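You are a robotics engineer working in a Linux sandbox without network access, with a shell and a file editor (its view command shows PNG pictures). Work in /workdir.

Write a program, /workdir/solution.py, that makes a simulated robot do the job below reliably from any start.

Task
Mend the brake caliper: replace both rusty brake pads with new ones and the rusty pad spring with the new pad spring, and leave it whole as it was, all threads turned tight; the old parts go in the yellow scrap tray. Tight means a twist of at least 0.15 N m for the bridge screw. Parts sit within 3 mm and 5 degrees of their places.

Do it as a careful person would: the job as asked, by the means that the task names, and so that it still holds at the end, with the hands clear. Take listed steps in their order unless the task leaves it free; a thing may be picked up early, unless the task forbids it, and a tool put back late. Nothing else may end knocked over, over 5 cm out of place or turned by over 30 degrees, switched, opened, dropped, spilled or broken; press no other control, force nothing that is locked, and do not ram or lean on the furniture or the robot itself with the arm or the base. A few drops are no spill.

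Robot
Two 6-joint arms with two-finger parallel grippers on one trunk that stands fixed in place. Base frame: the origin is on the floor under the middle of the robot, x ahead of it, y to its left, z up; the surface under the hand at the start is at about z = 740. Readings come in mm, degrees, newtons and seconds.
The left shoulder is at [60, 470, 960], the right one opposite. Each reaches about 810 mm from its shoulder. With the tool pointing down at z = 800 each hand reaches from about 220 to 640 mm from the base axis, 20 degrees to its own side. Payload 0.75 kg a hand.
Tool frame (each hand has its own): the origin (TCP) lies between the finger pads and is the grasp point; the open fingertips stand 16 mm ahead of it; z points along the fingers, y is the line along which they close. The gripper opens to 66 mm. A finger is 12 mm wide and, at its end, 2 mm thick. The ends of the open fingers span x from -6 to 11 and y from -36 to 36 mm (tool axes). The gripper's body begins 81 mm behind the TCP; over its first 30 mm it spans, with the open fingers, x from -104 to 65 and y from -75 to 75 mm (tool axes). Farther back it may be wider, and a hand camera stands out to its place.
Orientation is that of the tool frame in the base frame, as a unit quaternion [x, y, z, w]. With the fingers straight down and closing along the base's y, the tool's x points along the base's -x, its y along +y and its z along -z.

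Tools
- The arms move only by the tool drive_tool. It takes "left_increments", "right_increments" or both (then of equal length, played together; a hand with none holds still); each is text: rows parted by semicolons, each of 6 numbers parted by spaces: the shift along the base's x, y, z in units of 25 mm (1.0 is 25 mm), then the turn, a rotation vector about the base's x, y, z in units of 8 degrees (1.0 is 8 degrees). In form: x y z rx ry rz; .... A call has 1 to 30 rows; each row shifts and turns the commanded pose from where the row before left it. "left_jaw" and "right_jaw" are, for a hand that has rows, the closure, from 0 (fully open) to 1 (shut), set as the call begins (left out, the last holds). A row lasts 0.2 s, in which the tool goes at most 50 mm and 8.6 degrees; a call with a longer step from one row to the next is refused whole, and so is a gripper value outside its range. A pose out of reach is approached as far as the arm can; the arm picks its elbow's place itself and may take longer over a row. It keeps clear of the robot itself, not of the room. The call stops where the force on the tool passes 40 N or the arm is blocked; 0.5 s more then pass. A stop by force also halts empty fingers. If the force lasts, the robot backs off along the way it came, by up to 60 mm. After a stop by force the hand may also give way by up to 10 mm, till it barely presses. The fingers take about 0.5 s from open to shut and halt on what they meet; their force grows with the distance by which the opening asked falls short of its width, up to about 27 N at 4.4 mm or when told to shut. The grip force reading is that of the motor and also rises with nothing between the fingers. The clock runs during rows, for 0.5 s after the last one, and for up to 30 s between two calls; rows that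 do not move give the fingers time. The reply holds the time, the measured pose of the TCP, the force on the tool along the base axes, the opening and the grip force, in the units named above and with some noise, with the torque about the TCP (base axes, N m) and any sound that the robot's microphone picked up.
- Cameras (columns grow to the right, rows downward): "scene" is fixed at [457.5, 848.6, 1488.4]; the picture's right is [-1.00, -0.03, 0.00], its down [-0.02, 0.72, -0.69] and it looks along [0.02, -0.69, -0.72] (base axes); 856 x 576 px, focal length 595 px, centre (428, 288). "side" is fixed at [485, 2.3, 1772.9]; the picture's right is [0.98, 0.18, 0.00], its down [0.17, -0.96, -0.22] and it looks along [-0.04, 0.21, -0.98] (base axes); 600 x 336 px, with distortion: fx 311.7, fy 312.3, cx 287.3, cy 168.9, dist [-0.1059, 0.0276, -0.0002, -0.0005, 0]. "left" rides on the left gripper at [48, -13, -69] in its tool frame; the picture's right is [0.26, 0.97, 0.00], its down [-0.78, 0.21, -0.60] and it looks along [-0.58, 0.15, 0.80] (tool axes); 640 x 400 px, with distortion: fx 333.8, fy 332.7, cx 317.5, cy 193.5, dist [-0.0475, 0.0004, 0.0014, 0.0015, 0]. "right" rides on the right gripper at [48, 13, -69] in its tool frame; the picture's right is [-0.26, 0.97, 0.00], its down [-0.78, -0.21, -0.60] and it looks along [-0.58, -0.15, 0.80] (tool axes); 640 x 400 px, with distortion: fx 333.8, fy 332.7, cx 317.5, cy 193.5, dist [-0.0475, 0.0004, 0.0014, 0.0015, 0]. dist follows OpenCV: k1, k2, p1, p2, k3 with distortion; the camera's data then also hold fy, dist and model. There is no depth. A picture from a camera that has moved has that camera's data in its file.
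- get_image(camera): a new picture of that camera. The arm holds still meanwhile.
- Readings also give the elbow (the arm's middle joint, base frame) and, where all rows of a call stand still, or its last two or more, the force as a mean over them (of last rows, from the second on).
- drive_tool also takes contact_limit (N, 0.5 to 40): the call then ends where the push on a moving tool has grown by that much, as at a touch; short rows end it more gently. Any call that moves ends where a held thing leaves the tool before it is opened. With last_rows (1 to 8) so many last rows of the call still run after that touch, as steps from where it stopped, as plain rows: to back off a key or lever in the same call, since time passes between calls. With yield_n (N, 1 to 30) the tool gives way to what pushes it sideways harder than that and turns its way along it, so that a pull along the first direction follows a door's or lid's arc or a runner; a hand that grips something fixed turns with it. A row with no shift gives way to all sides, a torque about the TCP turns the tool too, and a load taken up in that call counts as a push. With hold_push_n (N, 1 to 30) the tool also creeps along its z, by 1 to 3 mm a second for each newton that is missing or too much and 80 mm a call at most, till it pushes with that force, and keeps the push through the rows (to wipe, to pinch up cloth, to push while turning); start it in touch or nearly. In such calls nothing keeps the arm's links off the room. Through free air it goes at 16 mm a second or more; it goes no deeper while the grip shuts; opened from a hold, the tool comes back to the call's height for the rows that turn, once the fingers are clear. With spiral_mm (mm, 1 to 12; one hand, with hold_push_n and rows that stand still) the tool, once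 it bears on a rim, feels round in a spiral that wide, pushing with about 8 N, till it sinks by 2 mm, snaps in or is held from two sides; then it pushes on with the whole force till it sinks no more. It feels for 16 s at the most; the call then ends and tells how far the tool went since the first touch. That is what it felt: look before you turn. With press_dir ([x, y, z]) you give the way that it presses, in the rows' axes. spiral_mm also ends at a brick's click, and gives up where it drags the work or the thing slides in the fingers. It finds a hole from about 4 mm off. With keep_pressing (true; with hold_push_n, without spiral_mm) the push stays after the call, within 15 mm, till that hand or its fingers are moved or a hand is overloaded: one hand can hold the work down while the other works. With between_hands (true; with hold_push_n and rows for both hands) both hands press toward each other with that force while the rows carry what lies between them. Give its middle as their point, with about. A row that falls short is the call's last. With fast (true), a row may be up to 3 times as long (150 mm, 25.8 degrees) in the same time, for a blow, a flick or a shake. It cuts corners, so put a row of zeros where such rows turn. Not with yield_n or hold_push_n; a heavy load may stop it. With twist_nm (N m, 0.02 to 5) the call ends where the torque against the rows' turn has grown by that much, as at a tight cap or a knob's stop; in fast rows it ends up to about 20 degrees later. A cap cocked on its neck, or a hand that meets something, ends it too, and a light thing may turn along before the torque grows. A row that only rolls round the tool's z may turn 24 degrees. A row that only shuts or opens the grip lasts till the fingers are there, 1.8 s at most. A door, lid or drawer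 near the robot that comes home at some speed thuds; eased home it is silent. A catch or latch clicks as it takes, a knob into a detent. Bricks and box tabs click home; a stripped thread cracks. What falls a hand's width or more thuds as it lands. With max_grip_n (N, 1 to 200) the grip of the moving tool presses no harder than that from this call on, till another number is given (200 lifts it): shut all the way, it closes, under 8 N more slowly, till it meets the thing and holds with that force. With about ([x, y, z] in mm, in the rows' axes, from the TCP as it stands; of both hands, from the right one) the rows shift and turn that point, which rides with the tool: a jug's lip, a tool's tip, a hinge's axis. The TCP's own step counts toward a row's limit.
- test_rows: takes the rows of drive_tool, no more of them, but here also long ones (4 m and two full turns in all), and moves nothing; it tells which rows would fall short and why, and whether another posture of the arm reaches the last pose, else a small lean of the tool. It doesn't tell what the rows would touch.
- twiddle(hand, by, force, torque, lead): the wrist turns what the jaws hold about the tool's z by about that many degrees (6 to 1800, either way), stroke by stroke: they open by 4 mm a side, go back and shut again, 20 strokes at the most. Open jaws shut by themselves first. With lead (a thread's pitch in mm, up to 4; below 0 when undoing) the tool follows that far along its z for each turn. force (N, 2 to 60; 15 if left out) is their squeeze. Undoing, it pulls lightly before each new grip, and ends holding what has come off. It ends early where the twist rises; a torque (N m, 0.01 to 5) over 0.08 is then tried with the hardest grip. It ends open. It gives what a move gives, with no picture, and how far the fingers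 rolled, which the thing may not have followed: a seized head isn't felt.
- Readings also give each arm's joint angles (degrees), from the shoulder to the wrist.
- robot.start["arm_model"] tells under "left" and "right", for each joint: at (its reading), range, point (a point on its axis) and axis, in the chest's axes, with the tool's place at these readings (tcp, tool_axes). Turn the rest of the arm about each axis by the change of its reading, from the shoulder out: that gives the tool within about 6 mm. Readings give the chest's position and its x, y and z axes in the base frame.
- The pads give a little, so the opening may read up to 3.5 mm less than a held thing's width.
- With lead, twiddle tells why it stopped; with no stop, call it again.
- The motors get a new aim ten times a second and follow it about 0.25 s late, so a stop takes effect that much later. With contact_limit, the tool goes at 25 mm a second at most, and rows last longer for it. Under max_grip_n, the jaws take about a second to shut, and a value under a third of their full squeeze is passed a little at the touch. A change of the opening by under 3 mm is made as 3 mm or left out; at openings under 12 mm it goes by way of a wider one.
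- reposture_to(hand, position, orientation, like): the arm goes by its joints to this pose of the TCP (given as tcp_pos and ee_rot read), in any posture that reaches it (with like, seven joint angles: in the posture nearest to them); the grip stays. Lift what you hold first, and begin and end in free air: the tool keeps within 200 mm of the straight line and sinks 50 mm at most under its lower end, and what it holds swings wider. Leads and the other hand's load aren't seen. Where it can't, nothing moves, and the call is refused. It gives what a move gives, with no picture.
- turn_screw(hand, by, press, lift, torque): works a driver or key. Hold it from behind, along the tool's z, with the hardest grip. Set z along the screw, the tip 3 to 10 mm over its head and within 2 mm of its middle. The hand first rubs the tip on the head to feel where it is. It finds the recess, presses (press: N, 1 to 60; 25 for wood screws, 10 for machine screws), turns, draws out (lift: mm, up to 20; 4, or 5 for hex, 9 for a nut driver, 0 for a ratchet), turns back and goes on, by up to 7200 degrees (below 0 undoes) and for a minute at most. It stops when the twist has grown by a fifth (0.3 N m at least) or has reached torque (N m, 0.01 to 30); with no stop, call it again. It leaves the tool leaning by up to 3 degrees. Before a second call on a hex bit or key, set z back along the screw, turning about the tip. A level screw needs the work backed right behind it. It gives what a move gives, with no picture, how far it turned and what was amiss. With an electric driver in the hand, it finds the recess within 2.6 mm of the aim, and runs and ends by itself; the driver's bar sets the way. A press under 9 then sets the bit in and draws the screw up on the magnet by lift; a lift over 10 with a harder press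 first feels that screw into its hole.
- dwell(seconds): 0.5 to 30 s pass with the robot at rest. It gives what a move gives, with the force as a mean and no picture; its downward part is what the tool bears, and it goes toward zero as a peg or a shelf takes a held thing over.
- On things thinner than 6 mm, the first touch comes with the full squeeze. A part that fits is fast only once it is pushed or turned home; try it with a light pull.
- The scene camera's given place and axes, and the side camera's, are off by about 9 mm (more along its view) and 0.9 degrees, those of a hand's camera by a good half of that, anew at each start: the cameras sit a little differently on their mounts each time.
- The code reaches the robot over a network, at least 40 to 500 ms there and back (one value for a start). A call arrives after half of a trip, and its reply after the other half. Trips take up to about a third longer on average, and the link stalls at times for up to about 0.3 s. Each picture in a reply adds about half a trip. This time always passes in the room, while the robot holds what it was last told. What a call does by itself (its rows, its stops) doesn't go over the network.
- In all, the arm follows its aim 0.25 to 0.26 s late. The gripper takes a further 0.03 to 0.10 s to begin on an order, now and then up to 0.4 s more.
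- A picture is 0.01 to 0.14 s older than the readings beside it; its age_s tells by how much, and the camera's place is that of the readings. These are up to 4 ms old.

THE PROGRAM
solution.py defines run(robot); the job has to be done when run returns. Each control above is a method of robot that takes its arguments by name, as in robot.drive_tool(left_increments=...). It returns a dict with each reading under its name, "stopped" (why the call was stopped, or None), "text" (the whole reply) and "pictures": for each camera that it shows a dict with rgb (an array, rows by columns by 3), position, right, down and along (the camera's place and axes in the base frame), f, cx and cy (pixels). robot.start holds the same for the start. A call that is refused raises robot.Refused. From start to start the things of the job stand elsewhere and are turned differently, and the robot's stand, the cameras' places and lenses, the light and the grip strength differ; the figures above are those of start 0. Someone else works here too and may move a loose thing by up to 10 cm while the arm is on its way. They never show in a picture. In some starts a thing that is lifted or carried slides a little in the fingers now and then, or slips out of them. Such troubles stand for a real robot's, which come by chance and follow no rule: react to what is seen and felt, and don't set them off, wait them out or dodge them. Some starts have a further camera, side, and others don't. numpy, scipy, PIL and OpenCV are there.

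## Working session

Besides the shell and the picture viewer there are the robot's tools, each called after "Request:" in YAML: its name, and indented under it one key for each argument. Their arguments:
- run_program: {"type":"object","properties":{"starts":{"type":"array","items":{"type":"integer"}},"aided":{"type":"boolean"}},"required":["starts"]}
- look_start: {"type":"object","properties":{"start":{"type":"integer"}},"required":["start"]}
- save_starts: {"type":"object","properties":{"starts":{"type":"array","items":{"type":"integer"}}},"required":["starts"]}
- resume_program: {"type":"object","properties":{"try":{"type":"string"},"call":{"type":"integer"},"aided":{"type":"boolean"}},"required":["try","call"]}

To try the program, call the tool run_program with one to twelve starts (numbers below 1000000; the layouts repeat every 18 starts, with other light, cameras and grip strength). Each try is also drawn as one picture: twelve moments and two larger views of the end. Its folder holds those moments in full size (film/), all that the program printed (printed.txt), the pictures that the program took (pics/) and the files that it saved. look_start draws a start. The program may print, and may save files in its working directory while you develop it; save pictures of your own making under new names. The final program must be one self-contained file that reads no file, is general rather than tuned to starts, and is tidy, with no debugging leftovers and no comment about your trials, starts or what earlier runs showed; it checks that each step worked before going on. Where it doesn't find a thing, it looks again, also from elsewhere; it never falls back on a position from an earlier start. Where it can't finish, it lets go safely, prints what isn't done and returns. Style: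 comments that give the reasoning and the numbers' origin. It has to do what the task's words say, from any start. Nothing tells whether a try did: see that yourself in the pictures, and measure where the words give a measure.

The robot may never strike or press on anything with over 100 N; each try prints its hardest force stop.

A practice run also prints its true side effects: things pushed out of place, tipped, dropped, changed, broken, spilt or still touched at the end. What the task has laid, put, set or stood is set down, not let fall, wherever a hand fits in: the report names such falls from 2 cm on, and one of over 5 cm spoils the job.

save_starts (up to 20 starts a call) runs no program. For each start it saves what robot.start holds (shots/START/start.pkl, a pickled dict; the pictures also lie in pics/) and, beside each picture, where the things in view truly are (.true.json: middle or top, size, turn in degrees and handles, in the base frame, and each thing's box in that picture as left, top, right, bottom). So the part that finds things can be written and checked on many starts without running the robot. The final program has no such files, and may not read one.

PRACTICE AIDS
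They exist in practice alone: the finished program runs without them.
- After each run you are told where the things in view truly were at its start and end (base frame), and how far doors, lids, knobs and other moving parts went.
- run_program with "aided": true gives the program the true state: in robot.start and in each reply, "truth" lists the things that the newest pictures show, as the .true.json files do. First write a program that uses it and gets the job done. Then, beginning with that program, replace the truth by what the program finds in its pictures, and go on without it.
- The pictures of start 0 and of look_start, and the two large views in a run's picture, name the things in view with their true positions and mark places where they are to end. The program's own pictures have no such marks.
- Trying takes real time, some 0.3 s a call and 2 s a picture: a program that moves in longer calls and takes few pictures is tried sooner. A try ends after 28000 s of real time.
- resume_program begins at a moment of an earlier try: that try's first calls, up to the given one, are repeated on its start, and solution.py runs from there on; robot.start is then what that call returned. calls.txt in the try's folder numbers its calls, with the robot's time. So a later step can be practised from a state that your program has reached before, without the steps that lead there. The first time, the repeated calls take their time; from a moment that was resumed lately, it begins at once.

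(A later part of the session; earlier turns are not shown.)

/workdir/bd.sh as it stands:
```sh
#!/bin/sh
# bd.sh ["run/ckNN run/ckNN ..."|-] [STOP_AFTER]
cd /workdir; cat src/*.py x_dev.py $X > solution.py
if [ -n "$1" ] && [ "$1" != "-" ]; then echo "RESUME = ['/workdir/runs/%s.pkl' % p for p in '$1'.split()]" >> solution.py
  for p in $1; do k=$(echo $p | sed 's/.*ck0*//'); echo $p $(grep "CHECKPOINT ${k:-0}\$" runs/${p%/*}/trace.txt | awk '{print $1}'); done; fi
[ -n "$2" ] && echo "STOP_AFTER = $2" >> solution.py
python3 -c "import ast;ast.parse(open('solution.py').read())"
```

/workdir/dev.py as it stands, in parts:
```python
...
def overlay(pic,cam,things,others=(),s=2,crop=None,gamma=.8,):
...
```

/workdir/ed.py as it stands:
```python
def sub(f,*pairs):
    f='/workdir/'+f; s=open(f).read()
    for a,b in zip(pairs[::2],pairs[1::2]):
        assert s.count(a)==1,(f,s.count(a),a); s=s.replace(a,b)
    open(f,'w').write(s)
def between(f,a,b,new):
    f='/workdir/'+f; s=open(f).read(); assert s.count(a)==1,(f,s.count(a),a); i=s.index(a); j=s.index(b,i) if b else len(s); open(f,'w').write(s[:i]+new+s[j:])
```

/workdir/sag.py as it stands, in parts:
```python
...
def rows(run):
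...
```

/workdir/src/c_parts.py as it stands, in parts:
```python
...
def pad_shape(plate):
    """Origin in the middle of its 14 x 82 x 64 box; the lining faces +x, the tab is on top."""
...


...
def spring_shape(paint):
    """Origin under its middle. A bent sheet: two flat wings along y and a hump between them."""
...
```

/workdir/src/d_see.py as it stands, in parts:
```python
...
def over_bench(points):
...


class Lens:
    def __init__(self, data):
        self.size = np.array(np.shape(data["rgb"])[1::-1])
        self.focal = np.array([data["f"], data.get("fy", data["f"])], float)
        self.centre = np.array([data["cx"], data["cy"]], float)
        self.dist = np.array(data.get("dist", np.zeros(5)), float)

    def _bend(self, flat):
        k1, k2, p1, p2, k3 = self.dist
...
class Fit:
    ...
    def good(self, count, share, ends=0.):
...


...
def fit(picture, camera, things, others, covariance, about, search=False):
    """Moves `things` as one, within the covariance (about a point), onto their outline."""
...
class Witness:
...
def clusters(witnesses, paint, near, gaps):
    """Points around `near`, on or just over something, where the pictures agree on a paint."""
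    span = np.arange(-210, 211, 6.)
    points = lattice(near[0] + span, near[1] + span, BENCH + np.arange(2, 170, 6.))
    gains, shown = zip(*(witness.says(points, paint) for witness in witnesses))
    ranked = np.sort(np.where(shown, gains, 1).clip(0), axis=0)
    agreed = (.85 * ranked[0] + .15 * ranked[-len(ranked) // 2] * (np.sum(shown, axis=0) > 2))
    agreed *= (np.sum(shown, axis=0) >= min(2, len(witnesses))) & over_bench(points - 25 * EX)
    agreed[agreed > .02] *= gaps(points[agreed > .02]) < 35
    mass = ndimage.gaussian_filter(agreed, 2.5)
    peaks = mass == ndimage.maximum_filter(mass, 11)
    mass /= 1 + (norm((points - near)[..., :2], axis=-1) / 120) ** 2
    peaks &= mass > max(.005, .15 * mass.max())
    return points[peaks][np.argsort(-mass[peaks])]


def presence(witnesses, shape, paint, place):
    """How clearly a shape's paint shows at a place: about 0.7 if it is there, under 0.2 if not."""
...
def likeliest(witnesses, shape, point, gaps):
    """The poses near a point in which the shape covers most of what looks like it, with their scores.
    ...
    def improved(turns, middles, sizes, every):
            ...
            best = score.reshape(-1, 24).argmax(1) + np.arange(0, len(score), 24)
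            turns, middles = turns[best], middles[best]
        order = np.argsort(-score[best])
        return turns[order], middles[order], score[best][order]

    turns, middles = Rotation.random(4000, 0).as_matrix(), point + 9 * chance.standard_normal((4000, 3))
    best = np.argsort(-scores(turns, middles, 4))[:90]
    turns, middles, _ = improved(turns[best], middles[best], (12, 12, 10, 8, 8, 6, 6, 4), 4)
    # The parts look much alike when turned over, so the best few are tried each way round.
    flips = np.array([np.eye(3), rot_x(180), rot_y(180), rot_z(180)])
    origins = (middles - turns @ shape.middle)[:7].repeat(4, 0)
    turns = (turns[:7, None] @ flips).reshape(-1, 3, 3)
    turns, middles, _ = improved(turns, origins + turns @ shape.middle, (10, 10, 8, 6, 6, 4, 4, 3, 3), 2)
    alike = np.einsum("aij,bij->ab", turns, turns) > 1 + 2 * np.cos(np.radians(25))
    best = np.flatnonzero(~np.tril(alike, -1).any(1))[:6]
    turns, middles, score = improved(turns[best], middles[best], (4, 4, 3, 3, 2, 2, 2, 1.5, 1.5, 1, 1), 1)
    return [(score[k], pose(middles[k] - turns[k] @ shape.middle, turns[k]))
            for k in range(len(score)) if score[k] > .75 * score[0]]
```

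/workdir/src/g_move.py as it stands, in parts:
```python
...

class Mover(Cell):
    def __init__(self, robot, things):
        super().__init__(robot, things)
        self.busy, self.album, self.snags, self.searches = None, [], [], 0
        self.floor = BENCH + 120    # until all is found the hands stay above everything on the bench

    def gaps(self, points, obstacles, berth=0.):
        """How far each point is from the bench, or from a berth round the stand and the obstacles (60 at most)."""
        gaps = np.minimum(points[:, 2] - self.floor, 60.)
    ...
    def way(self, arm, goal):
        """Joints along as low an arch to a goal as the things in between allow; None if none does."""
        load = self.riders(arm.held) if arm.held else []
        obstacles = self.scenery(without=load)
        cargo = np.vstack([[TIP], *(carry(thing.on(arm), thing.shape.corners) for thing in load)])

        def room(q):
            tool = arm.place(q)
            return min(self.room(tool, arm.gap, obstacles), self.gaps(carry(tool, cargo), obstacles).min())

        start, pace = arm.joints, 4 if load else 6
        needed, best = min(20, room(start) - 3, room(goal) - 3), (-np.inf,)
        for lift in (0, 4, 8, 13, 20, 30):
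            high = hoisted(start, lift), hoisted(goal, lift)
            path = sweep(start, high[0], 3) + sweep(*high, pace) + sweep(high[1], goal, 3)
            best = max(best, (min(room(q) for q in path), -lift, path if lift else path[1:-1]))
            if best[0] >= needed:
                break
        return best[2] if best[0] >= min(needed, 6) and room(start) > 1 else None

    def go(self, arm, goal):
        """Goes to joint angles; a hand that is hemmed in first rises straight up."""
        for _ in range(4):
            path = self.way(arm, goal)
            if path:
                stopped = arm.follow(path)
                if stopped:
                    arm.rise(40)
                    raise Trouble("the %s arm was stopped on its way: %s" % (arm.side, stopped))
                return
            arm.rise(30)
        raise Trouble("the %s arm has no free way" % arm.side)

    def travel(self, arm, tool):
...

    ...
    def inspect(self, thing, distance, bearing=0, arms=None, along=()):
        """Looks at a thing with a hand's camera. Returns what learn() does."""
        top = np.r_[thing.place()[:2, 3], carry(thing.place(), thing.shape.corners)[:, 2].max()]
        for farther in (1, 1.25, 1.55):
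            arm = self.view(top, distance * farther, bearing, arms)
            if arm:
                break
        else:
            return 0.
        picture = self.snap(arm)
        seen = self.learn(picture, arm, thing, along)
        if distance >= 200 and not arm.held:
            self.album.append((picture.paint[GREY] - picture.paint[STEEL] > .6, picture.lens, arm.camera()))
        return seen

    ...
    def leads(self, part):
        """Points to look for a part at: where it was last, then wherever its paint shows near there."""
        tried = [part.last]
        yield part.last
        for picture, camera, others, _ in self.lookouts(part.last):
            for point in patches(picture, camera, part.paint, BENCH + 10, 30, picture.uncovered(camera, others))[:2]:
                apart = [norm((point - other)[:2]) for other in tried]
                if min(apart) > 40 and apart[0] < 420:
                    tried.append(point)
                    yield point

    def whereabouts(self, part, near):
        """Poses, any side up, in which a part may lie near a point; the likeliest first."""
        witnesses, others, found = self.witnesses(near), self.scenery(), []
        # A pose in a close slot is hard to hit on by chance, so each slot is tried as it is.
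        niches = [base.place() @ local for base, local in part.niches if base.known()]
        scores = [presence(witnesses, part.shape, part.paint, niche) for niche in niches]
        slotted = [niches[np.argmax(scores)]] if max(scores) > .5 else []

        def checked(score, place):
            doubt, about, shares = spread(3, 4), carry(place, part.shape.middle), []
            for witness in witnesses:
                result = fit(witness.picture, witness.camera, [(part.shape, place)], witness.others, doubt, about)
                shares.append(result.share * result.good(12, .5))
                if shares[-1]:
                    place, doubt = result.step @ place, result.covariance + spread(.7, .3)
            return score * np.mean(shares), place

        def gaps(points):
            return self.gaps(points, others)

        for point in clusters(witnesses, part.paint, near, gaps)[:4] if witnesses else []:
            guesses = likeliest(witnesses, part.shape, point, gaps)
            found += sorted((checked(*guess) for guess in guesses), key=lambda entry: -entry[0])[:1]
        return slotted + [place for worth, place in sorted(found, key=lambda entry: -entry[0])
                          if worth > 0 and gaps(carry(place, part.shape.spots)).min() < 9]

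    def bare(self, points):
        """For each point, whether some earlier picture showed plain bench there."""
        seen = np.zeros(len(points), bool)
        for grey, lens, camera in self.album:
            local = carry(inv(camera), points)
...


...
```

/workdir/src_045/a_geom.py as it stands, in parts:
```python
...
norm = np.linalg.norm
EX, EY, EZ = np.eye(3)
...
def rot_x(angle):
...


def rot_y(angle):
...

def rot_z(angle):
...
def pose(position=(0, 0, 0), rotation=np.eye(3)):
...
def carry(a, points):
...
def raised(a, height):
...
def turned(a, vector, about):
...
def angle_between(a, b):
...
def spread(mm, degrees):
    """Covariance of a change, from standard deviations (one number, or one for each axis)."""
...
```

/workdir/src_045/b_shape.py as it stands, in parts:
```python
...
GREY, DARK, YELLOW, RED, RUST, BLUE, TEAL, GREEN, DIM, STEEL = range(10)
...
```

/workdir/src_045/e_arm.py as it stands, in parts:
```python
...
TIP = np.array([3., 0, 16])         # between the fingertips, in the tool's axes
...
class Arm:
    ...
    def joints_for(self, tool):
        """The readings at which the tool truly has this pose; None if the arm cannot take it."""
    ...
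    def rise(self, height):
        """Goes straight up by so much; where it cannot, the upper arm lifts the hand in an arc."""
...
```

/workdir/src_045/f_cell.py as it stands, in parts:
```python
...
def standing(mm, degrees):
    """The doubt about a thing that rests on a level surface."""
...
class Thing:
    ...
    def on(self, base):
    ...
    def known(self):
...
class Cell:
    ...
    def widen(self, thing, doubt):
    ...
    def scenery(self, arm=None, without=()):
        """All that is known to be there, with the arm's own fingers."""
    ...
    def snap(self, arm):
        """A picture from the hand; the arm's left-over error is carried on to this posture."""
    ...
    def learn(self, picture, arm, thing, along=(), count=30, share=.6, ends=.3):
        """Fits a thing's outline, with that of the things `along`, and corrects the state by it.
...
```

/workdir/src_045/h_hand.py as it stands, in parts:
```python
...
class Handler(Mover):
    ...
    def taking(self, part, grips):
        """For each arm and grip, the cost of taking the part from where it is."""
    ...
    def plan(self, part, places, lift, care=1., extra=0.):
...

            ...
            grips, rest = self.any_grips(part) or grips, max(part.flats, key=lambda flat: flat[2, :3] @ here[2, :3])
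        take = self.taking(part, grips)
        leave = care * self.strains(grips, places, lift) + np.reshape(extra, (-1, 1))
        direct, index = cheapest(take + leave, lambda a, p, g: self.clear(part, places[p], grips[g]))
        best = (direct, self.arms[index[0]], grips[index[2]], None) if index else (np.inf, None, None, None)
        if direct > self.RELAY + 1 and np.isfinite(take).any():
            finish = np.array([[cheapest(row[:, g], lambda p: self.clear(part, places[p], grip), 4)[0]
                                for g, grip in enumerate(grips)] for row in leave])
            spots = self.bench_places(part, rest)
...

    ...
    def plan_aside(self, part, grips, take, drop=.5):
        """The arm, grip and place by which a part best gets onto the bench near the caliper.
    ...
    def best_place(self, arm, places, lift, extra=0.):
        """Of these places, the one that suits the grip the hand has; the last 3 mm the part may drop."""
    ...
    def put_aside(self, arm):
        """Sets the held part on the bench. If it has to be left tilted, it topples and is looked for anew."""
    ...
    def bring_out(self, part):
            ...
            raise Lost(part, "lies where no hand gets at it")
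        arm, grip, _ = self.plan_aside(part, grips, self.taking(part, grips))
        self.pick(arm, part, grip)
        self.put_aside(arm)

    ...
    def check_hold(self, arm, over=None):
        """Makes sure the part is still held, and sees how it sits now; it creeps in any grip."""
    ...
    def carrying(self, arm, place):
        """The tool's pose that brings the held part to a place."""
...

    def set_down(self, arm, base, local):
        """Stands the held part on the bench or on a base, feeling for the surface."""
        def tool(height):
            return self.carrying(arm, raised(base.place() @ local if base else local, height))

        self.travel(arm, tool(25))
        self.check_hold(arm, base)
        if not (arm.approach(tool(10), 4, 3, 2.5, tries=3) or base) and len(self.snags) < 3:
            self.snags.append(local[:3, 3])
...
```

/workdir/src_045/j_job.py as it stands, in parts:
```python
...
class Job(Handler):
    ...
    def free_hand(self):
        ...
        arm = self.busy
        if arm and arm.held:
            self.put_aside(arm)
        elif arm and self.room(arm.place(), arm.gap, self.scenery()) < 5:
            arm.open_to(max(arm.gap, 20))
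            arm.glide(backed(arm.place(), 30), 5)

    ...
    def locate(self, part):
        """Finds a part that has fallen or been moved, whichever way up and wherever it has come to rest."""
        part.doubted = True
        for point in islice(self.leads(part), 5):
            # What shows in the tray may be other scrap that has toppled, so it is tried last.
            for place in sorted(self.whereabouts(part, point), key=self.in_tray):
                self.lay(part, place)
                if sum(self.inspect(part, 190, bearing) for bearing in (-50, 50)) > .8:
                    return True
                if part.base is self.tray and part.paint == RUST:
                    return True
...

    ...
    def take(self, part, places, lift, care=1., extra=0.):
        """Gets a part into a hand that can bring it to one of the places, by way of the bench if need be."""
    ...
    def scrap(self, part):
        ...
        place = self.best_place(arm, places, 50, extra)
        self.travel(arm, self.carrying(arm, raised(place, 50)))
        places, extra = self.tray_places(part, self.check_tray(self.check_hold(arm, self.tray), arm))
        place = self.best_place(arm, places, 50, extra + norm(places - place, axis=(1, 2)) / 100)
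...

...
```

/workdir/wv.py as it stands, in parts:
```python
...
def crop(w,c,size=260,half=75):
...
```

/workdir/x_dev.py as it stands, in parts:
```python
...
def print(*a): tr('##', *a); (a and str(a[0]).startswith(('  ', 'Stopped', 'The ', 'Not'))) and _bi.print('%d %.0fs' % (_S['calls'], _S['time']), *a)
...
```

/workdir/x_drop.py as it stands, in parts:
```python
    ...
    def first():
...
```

```bash
cd /workdir && python3 - <<'E'
from ed import *
between('src/d_see.py',"    # The parts look much alike when turned over","    turns, middles, _ = improved(turns, origins",
'''    # The parts look much alike when turned over or round, so the best few are tried in those ways too.
    flips = np.eye(3), rot_x(180), rot_y(180), rot_z(180)
    origins = (middles - turns @ shape.middle)[:7].repeat((15, 4, 4, 4, 4, 4, 4), 0)
    turns = np.array([*(rot_z(yaw) @ turns[0] for yaw in range(30, 360, 30)),
                      *(each @ flip for each in turns[:7] for flip in flips)])
''')
sub('src/d_see.py',"& over_bench(points - 25 * EX)\n    agreed[","& within_reach(points)\n    agreed[",
'''class Lens:''','''def within_reach(points):
    return (points[..., 0] > 275) & (points[..., 0] < 750) & (abs(points[..., 1]) < 680)


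class Lens:''')
between('src/g_move.py',"    def whereabouts(","    def bare(",'''    def whereabouts(self, part, near):
        """Poses, any side up, in which a part may lie near a point; the likeliest first."""
        witnesses, others, found = self.witnesses(near), self.scenery(), []
        # A pose in a close slot is hard to hit on by chance, so each slot is tried as it is.
        niches = [base.place() @ local for base, local in part.niches if base.known()]
        scores = [presence(witnesses, part.shape, part.paint, niche) for niche in niches]
        slotted = [niches[np.argmax(scores)]] if max(scores) > .5 else []

        def gaps(points):
            return self.gaps(points, others)

        for point in clusters(witnesses, part.paint, near, gaps)[:4] if witnesses else []:
            # Off to one side the fingers hide much, so the likeliest spot gets pictures of its own.
            aside = not found and norm((point - near)[:2]) > 90
            views = (aside and self.witnesses(point)) or witnesses
            found.append(max((confirmed(views, part.shape, *guess) for guess in likeliest(views, part.shape, point, gaps)),
                             key=lambda entry: entry[0], default=(0, None)))
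        return slotted + [place for worth, place in sorted(found, key=lambda entry: -entry[0])
                          if worth > 0 and gaps(carry(place, part.shape.spots)).min() < 9]

''')
open('/workdir/src/d_see.py','a').write('''

def confirmed(witnesses, shape, score, place):
    """A guess fitted to each picture's outline in turn, and its score times the share that agreed."""
    doubt, about, shares = spread(3, 4), carry(place, shape.middle), []
    for witness in witnesses:
        result = fit(witness.picture, witness.camera, [(shape, place)], witness.others, doubt, about)
        shares.append(result.share * result.good(12, .5))
        if shares[-1]:
            place, doubt = result.step @ place, result.covariance + spread(.7, .3)
    return score * np.mean(shares), place
''')
sub('src/g_move.py',"if min(apart) > 40 and apart[0] < 420:","if min(apart) > 40 and apart[0] < 420 and within_reach(point):",
'''        cargo = np.vstack([[TIP], *(carry(thing.on(arm), thing.shape.corners) for thing in load)])
''','''        cargo = np.vstack([[TIP], *(carry(thing.on(arm), thing.shape.corners) for thing in load),
                           *(swung(arm, arm.place(q)) for q in (arm.joints, goal) if load)])
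''',
'''class Mover(Cell):''','''def swung(arm, tool):
    """The held part's corners in the hand's axes, half way and all the way to hanging straight down.

    Between two fingertips, a part that is held by one end may swing at any time."""
    local, shape = arm.held.on(arm), arm.held.shape
    (x, _, z), (down_x, _, down_z) = carry(local, shape.middle) - TIP, -tool[2, :3]
    angle = np.degrees(np.arctan2(z * down_x - x * down_z, x * down_x + z * down_z)) * (np.hypot(x, z) > 15)
    return np.vstack([carry(turned(local, EY * angle * share, TIP), shape.corners) for share in (.5, 1)])


class Mover(Cell):''',
'''        for lift in (0, 4, 8, 13, 20, 30):
''','''        for lift in (0, 4, 8, 13, 20, 30)[min(2 * self.bumps, 4):]:
''',
'''                if stopped:
                    arm.rise(40)
''','''                if stopped:
                    self.bumps += "force" in stopped    # something unknown is about, so later arches go higher
                    self.snags.append(carry(arm.place(), TIP))
                    arm.rise(40)
''',
"self.snags, self.searches = None, [], [], 0","self.snags, self.bumps, self.searches = None, [], [], 0, 0")
sub('src/h_hand.py',
'''        arm, grip, _ = self.plan_aside(part, grips, self.taking(part, grips))
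''','''        take = self.taking(part, grips)
        try:
            arm, grip, _ = self.plan_aside(part, grips, take)
        except Trouble:
            a, _, g = np.unravel_index(take.argmin(), take.shape)
            arm, grip = self.arms[a], grips[g]
''',
'''    def set_down(self, arm, base, local):''','''    def bring_over(self, arm, place, height):
        """Carries the held part to a height over a place, or by as much higher as it may swing down."""
        part, tool = arm.held, self.carrying(arm, raised(place, height))
        droop = carry(raised(place, height), part.shape.corners)[:, 2].min() - carry(tool, swung(arm, tool))[:, 2].min()
        higher = raised(tool, max(droop, 0))
        self.travel(arm, tool if arm.joints_for(higher) is None else higher)

    def set_down(self, arm, base, local):''',
'''        def tool(height):
            return self.carrying(arm, raised(base.place() @ local if base else local, height))

        self.travel(arm, tool(25))
        self.check_hold(arm, base)
''','''        def place():
            return base.place() @ local if base else local

        def tool(height):
            return self.carrying(arm, raised(place(), height))

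        grip = arm.grip
        self.bring_over(arm, place(), 25)
        self.check_hold(arm, base)
        if angle_between(grip.pose[:3, 2], arm.grip.pose[:3, 2]) > 8:
            self.best_place(arm, place()[None], 25)     # it has swung; is there still room for the hand?
''')
sub('src/j_job.py',
"        self.travel(arm, self.carrying(arm, raised(place, 50)))\n","        self.bring_over(arm, place, 50)\n",
'''        if arm and arm.held:
            self.put_aside(arm)
''','''        if arm and arm.held:
            self.check_hold(arm)
            self.put_aside(arm)
''',
'''                if sum(self.inspect(part, 190, bearing) for bearing in (-50, 50)) > .8:
                    return True
''','''                share = sum(self.inspect(part, 190, bearing) for bearing in (-50, 50))
                if share > .8 or (share and self.inspect(part, 190)):
                    return True
''')
E
python3 t_tmp.py 044_start18:3 045_start40:2 | head; cat mk.sh; cat mock.py | head -60
```

```text
cluster [516.4  464.03 742.  ]
  0.888 [507. 467. 752.] up [-1.   -0.04 -0.01] [(17, 0.23), (7, 0.11), (22, 0.26)] gap -0.7
  0.845 [502. 464. 746.] up [-1.    0.01  0.04] [(12, 0.24), (7, 0.15), (17, 0.27)] gap -2.6
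  0.818 [509. 461. 746.] up [-1.    0.01  0.04] [(11, 0.17), (6, 0.09), (10, 0.26)] gap -2.4
  0.763 [494. 466. 746.] up [-1.   -0.03 -0.  ] [(19, 0.33), (20, 0.27), (21, 0.37)] gap -2.1
  0.762 [503. 461. 750.] up [-0.99  0.15 -0.04] [(32, 0.73), (15, 0.26), (29, 0.49)] gap -5.3
  0.711 [500. 465. 746.] up [-1.    0.02  0.04] [(5, 0.07), (11, 0.17), (5, 0.1)] gap -2.4
cluster [489.44 406.58 742.  ]
  0.176 [524. 398. 753.] up [-0.83  0.05 -0.55] [(0, 0.0), (0, 0.0), (8, 0.3)] gap -5.4
  0.171 [528. 392. 757.] up [-0.95 -0.03 -0.31] [(10, 1.0), (0, 0.0), (21, 0.91)] gap -5.2
export OMP_NUM_THREADS=1 OPENBLAS_NUM_THREADS=1
(timeout 550 python3 mock.py $1 > m1.txt 2>&1) & timeout 550 python3 mock.py $2; wait; cat m1.txt
from dev import *
import dev
from layouts import one
G=Job.__init__.__globals__
class Mock:
    class Refused(Exception): pass
    def __init__(s,n):
        s.start=pickle.load(open('shots/%d/start.pkl'%n,'rb'));s.r={k:v for k,v in s.start.items() if k!='pictures'};s.r['stopped']=None;s.r['text']='';s.cmd={};s.q={};s.calls=0;s.rows=0
    def set(s,side,T):
        a=s.job.arms[side=='right'];s.cmd[side]=T;q=a.inverse(T)-SAG;q=s.q[side]=np.clip(s.q.get(side,q),q-FRICTION,q+FRICTION)
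        T=a.forward(q);s.r[side+'_tcp_pos']=T[:3,3];s.r[side+'_ee_rot']=Rotation.from_matrix(T[:3,:3]).as_quat();return dict(s.r)
    def reposture_to(s,hand,position,orientation,like): return s.set(hand,pose(position,Rotation.from_quat(orientation).as_matrix()))
    def drive_tool(s,**k):
        side='left' if 'left_increments' in k else 'right';T=s.cmd[side];s.calls+=1
        for row in k[side+'_increments'].split(';'):
            T=motion(np.array(row.split(),float)*(25,25,25,8,8,8),T[:3,3])@T;s.rows+=1;s.set(side,T)
        if side+'_jaw' in k: s.r[side+'_finger_gap']=max(66*(1-k[side+'_jaw']),s.want if k[side+'_jaw']==1 else 0)
        return s.set(side,T)
def trial(n,spring=None):
    m=Mock(n);j=Job(m);m.job=j;c=np.array(one(n,'pad bridge')['centre'][:2]);sp=one(n,'new pad spring');log=[]
    P=lambda xy,yaw=0:pose((*xy,BENCH),rot_z(yaw))
    T={j.caliper:P(c),j.rack:P(c+(50,-260)),j.key:P(c+(-155,-314)),j.tray:P(c+(10,280),2),j.new_spring:P(sp['centre'][:2],sp['yaw']+90) if spring is None else P(spring[:2],spring[2])}
    def find(thing,tries=0):
        j.put(thing,None,T[thing],SURE)
        j.inspect(thing,200+1.2*thing.shape.radius);return True
    j.find=find;j.learn=lambda *a,**k:True;j.snap=lambda a:None;j.check_tray=lambda *a:();j.sort_out=lambda *a:None;j.bare=lambda p:np.ones(len(p),bool)
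    j.inspect=lambda t,d,b=0,arms=None,along=():bool(j.view(np.r_[t.place()[:2,3],carry(t.place(),t.shape.corners)[:,2].max()],d,b,arms) or print('noview',t.name,d,b))
    pick=j.pick;sd=j.set_down;hv=j.hover
    lean=lambda a:angle_between(a.place()[:3,2],-EZ)
    def pk(a,p,g): m.want=g.width;x=g.extra;pick(a,p,g);log.append('%s%s%d/%d'%(a.side[0].upper(),'x'*int(x>0),lean(a),a.joints[2]))
    def sdn(a,b,l):
        sd(a,b,l);log.append('>%s/%d'%('tray' if b else '(%d,%d)'%tuple(l[:2,3]),a.joints[2]))
    def hov(a,s,h): r=hv(a,s,h);log.append('>seat/%d'%a.joints[2]);return r
    j.pick,j.set_down,j.hover=pk,sdn,hov
    t0=time.time()
    for name,step in j.steps():
        if 'screw' in name:
            if 'undo' in name: s=Spinner(j,j.screws['second' in name]);s.come_down();s.swing(s.low);s.swing(s.high);s.leave();log.append('%s%d:%d'%(s.arm.side[0].upper(),s.lean,s.high-s.low))
            continue
        try: step();log.append('|')
        except Trouble as e: log.append('FAIL %s: %s'%(name,e));break
    print(n,c,' '.join(log),'%ds %dcalls %drows'%(time.time()-t0,m.calls,m.rows),flush=True)
if __name__=='__main__':
    for n in map(int,sys.argv[1:]): trial(n)
```

```bash
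cd /workdir && python3 - <<'E'
from ed import *
sub('src/d_see.py',"np.radians(25))\n    best = np.flatnonzero(~np.tril(alike, -1).any(1))[:6]","np.radians(18))\n    best = np.flatnonzero(~np.tril(alike, -1).any(1))[:12]")
E
python3 t_tmp.py 044_start18:3 032_start11:4; python3 wv.py 044_start18:3 032_start11:4
```

```text
cluster [516.4  464.03 742.  ]
  0.885 [508. 468. 749.] up [-0.99 -0.12  0.03] [(14, 0.19), (11, 0.2), (15, 0.26)] gap -3.0
  0.842 [503. 464. 746.] up [-1.    0.    0.03] [(8, 0.14), (7, 0.15), (15, 0.23)] gap -2.4
  0.818 [511. 461. 745.] up [-1.    0.01  0.03] [(10, 0.16), (15, 0.21), (9, 0.26)] gap -5.0
  0.766 [492. 467. 746.] up [-1.   -0.02  0.02] [(16, 0.31), (22, 0.3), (21, 0.36)] gap -2.1
  0.760 [502. 462. 751.] up [-0.98  0.12 -0.12] [(16, 0.33), (5, 0.11), (13, 0.2)] gap -1.9
  0.703 [500. 466. 747.] up [-1.   -0.03  0.06] [(3, 0.04), (6, 0.11), (2, 0.04)] gap -2.8
cluster [462.87 -55.65 838.  ]
  0.518 [458. -48. 847.] up [-0.14  0.01  0.99] [(19, 0.4), (39, 0.7), (7, 0.11)] gap -2.1
  0.515 [460. -43. 838.] up [-0.25  0.18 -0.95] [(19, 0.38), (20, 0.34), (32, 0.52)] gap -6.3
  0.513 [459. -46. 849.] up [-0.13 -0.22  0.97] [(19, 0.43), (12, 0.24), (27, 0.47)] gap -2.0
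  0.512 [461. -56. 847.] up [-0.06 -0.55  0.83] [(20, 0.5), (13, 0.42), (19, 0.41)] gap -4.4
  0.507 [458. -51. 848.] up [0.   0.08 1.  ] [(11, 0.31), (41, 0.71), (9, 0.17)] gap -2.3
  0.489 [460. -45. 836.] up [ 0.35 -0.1  -0.93] [(19, 0.37), (20, 0.36), (19, 0.33)] gap -6.2
  0.477 [460. -41. 840.] up [ 0.01 -0.48 -0.88] [(10, 0.19), (16, 0.27), (20, 0.39)] gap -3.6
  0.476 [457. -38. 843.] up [0.1  0.21 0.97] [(19, 0.36), (16, 0.24), (22, 0.41)] gap -2.7
  0.439 [465. -58. 834.] up [-0.1   0.14 -0.98] [(10, 0.25), (7, 0.17), (17, 0.38)] gap -2.3
  0.423 [467. -54. 844.] up [-0.2  -0.37 -0.91] [(15, 0.44), (18, 0.43), (16, 0.31)] gap -2.3
  0.418 [462. -43. 847.] up [ 0.12 -0.52 -0.85] [(26, 0.62), (5, 0.15), (11, 0.2)] gap -3.2
  0.408 [461. -54. 833.] up [ 0.33 -0.27 -0.9 ] [(17, 0.41), (9, 0.18), (18, 0.41)] gap -4.2
044_start18:3 2s true ([440.0, 393.0, 777.0], 12) clusters [[516.0, 464.0, 742.0]] found []
032_start11:4 3s true ([474.0, -51.0, 845.0], 62) clusters [[463.0, -56.0, 838.0]] found [([462.0, -50.0, 848.0], [-0.21, -0.0, 0.98])]
```

View /workdir/v/wv.png

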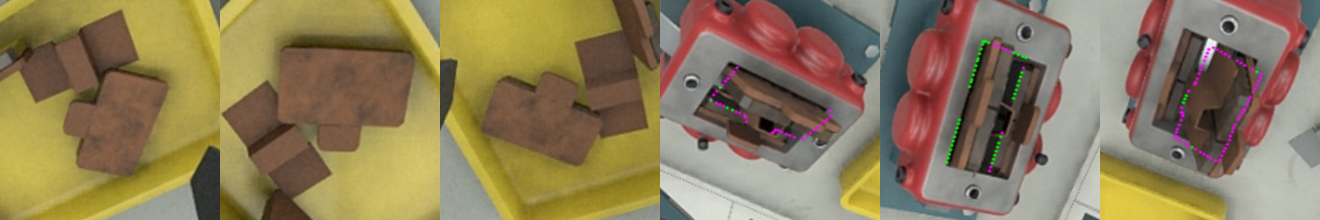

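```bash
cd /workdir && cat > t_tmp2.py <<'E'
from wv import *
job,part,ws,w=witnesses('044_start18',3);others=job.scenery();gaps=lambda p:job.gaps(p,others)
point=clusters(ws,part.paint,part.last,gaps)[0];g=likeliest(ws,part.shape,point,gaps);rows=[]
for s,pl in g[:2]:
    rows.append(np.hstack([cv2.resize(overlay(x.picture,x.camera,[(part.shape,pl)],x.others,2,crop(x,pl[:3,3])),(260,260)) for x in ws]))
print([(t['name'],t['centre'],t.get('tilt')) for t in w['truth'] if 'rusty' in t['name'] or 'tray' in t['name']],job.tray.place()[:3,3],[(t.name,t.place()[:3,3]) for t in job.things if t.base is job.tray])
cv2.imwrite('v/wv.png',np.vstack(rows))
E
python3 t_tmp2.py
```

```text
[('rusty brake pad', [522.0, 456.0, 752.0], 89), ('rusty brake pad', [440.0, 393.0, 777.0], 12), ('rusty pad spring', [471.0, 457.0, 750.0], 0), ('yellow scrap tray', [495.0, 431.0, 760.0], 0)] [478.5  431.24 740.11] [('rusty pad', array([434.29, 392.89, 776.06])), ('rusty spring', array([512.55, 397.1 , 744.09]))]
```

View /workdir/v/wv.png

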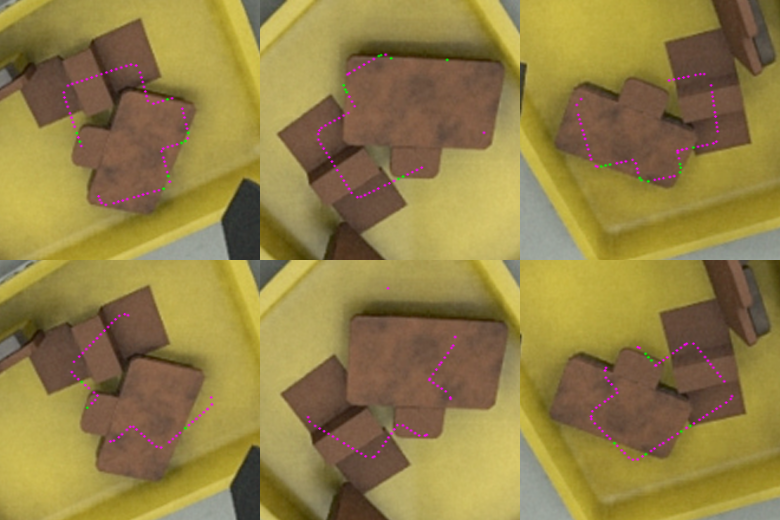

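```bash
cd /workdir && python3 - <<'E'
from ed import *
sub('src/g_move.py','''                    picture = self.snap(arm)
                    witnesses.append(''','''                    picture = self.snap(arm)
                    for thing in self.things:
                        if thing.known() and not thing.base and thing.shape.radius > 70:
                            self.learn(picture, arm, thing, count=50, share=.75)
                    witnesses.append(''')
sub('src/j_job.py','''        part.doubted = True
        for point''','''        part.doubted = True
        self.widen(self.tray, standing(8, 2))   # it is light, and what falls may shift it
        for point''')
E
python3 - <<'E'
from dev import *
for f in (caliper_shape,rack_shape,key_shape,tray_shape,bridge_shape): print(f.__name__,f().radius)
print(pad_shape(RUST).radius,spring_shape(RUST).radius)
E
sh mk.sh "0 1 2 3 4 5 6 7 8" "9 10 11 12 13 14 15 16 17" 2>&1 | cut -c1-260
```

```text
caliper_shape 130.6955622812037
rack_shape 78.83566768918749
key_shape 100.60318086422517
tray_shape 138.19551367537227
bridge_shape 69.5531631200192
50.703311503414135 44.729073319262945
9 [ 525. -100.] | R25:100 R0:320 R19/43 >(345,-150)/64 | R14/42 >(370,25)/59 L0/51 >tray/64 | R15/42 >(395,25)/54 L5/49 >tray/52 | R30/40 >(395,25)/54 L5/49 >tray/49 | R15/51 >seat/41 | R30/56 >seat/39 | R14/94 >seat/41 | R19/106 >seat/41 | 15s 279calls 2644ro
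10 [475.  50.] | L0:320 R20:100 L14/40 >(345,150)/104 | L14/42 >tray/109 | L14/45 >tray/73 | L24/43 >tray/47 | R5/48 >(345,0)/55 L15/66 >seat/44 | R0/63 >(320,0)/53 L25/78 >seat/40 | R0/75 >(320,-75)/76 L19/50 >seat/47 | L19/106 >seat/47 | 18s 291calls 2896row
11 [475. -50.] | L20:100 R0:320 R14/42 >(370,-175)/81 | R20/48 >(320,100)/45 L0/82 >tray/67 | L35/40 >tray/54 | R30/47 >(345,125)/54 L0/81 >tray/58 | R14/67 >seat/44 | R25/66 >seat/42 | R15/51 >seat/41 | R19/96 >seat/47 | 13s 268calls 2620rows
12 [475. -50.] | L20:100 R0:320 R14/42 >(420,-350)/95 | R14/42 >(320,50)/57 L0/69 >tray/67 | L34/40 >tray/54 | R25/41 >(370,50)/60 L0/56 >tray/58 | R15/67 >seat/44 | R25/66 >seat/42 | R14/101 >seat/41 | R15/96 >seat/42 | 12s 268calls 2698rows
13 [475. -50.] | L20:100 R0:320 R14/42 >(370,-175)/87 | R14/42 >(320,50)/57 L0/69 >tray/67 | L34/40 >tray/54 | R25/41 >(345,75)/58 L0/69 >tray/58 | R15/67 >seat/44 | R25/66 >seat/42 | R14/74 >seat/41 | R20/89 >seat/47 | 12s 266calls 2599rows
14 [ 525. -100.] | R25:100 R0:320 R19/43 >(445,-275)/80 | R14/42 >(370,25)/59 L0/51 >tray/64 | R15/42 >(395,25)/54 L5/49 >tray/52 | R29/40 >(395,25)/54 L5/49 >tray/49 | R15/51 >seat/41 | R30/56 >seat/40 | R14/94 >seat/41 | R20/82 >seat/43 | 19s 280calls 2664ro
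15 [525. 100.] | L0:320 L25:100 L19/42 >(395,150)/100 | L14/42 >tray/97 | L15/42 >tray/59 | L30/40 >tray/57 | R10/43 >(395,0)/51 L15/55 >seat/41 | R29/36 >(420,-50)/49 L30/54 >seat/38 | R0/87 >(370,-25)/51 L14/55 >seat/41 | L19/96 >seat/41 | 14s 286calls 2800r
16 [475. -50.] | L20:100 R0:320 R14/42 >(370,-175)/81 | R14/42 >(320,50)/57 L0/69 >tray/67 | L35/40 >tray/54 | R25/41 >(370,50)/60 L0/56 >tray/58 | R15/67 >seat/44 | R25/66 >seat/42 | R14/64 >seat/41 | R19/95 >seat/47 | 13s 265calls 2602rows
noview new spring 253.67488798311553 0
17 [475.  50.] | L0:320 R20:100 L14/40 >(345,150)/104 | L14/42 >tray/109 | L14/45 >tray/73 | L25/43 >tray/47 | R5/48 >(370,-25)/58 L15/52 >seat/44 | R0/63 >(370,-75)/64 L25/52 >seat/40 | R39/39 >(320,25)/85 L10/47 >seat/36 | L19/106 >seat/47 | 14s 295calls 301
0 [475. 150.] | L0:320 L0:320 L0/53 >(345,150)/88 | L0/54 >tray/81 | L0/57 >tray/99 | L4/46 >tray/87 | R20/40 >(320,50)/49 L0/67 >seat/56 | R5/44 >(320,25)/49 L5/62 >seat/45 | L15/44 >seat/69 | L0/88 >seat/53 | 13s 258calls 2468rows
1 [ 475. -150.] | R0:320 R0:320 R0/53 >(345,-150)/88 | R0/54 >(345,0)/48 L0/48 >tray/49 | R0/57 >(320,0)/54 L0/50 >tray/54 | R4/46 >(345,0)/53 L10/58 >tray/52 | R0/85 >seat/56 | R5/68 >seat/45 | Rx16/36 >(420,-350)/87 R0/101 >seat/53 | R0/88 >seat/53 | 18s 298
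2 [475.  50.] | L0:320 R20:100 L14/40 >(345,150)/104 | L14/42 >tray/109 | L14/45 >tray/73 | L25/43 >tray/47 | R5/48 >(370,-25)/58 L15/52 >seat/44 | R0/63 >(370,-75)/64 L25/52 >seat/40 | R34/40 >(320,25)/83 L10/47 >seat/36 | L19/106 >seat/47 | 15s 295calls 3069
3 [475.  50.] | L0:320 R20:100 L14/40 >(345,150)/104 | L14/42 >tray/109 | L14/45 >tray/73 | L25/43 >tray/47 | R0/63 >(370,-100)/73 L24/41 >seat/56 | R5/48 >(395,-100)/64 L30/45 >seat/46 | L15/44 >seat/41 | L19/106 >seat/47 | 12s 268calls 2764rows
4 [475.  50.] | L0:320 R20:100 L14/40 >(345,150)/104 | L14/42 >tray/109 | L14/45 >tray/73 | L24/43 >tray/47 | R5/48 >(370,0)/49 L15/60 >seat/44 | R0/63 >(345,-25)/55 L25/72 >seat/40 | R0/59 >(320,-50)/69 L14/53 >seat/41 | L19/106 >seat/47 | 15s 290calls 2908ro
5 [475. -50.] | L20:100 R0:320 R14/42 >(320,-150)/74 | R14/42 >(320,50)/57 L0/69 >tray/67 | L35/40 >tray/54 | R25/41 >(370,50)/60 L0/56 >tray/58 | R14/67 >seat/44 | R25/66 >seat/42 | R14/100 >seat/41 | R10/83 >seat/35 | 17s 267calls 2654rows
6 [475.  50.] | L0:320 R20:100 L14/40 >(345,150)/104 | L14/42 >tray/109 | L14/45 >tray/73 | L24/43 >tray/47 | R5/48 >(370,-25)/58 L15/52 >seat/44 | R0/63 >(370,-75)/64 L25/52 >seat/40 | R5/84 >(320,-75)/69 L19/50 >seat/47 | L19/106 >seat/47 | 15s 290calls 2904
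7 [475.  50.] | L0:320 R20:100 L14/40 >(320,150)/101 | L14/42 >tray/109 | L14/45 >tray/73 | L25/43 >tray/47 | R5/48 >(345,-50)/70 L15/49 >seat/44 | R0/63 >(370,-75)/64 L25/52 >seat/40 | L14/85 >seat/41 | L19/102 >seat/47 | 12s 267calls 2655rows
8 [475.  50.] | L0:320 R20:100 L14/40 >(345,150)/104 | L14/42 >tray/109 | L14/45 >tray/73 | L25/43 >tray/47 | R5/48 >(370,-25)/58 L15/52 >seat/44 | R0/63 >(370,-75)/64 L25/52 >seat/40 | R0/78 >(320,-75)/76 L19/50 >seat/47 | L19/106 >seat/47 | 15s 290calls 2901
```

```bash
cd /workdir && rm -rf runs/032_start11 && ./bd.sh
```

```text
(no output)
```

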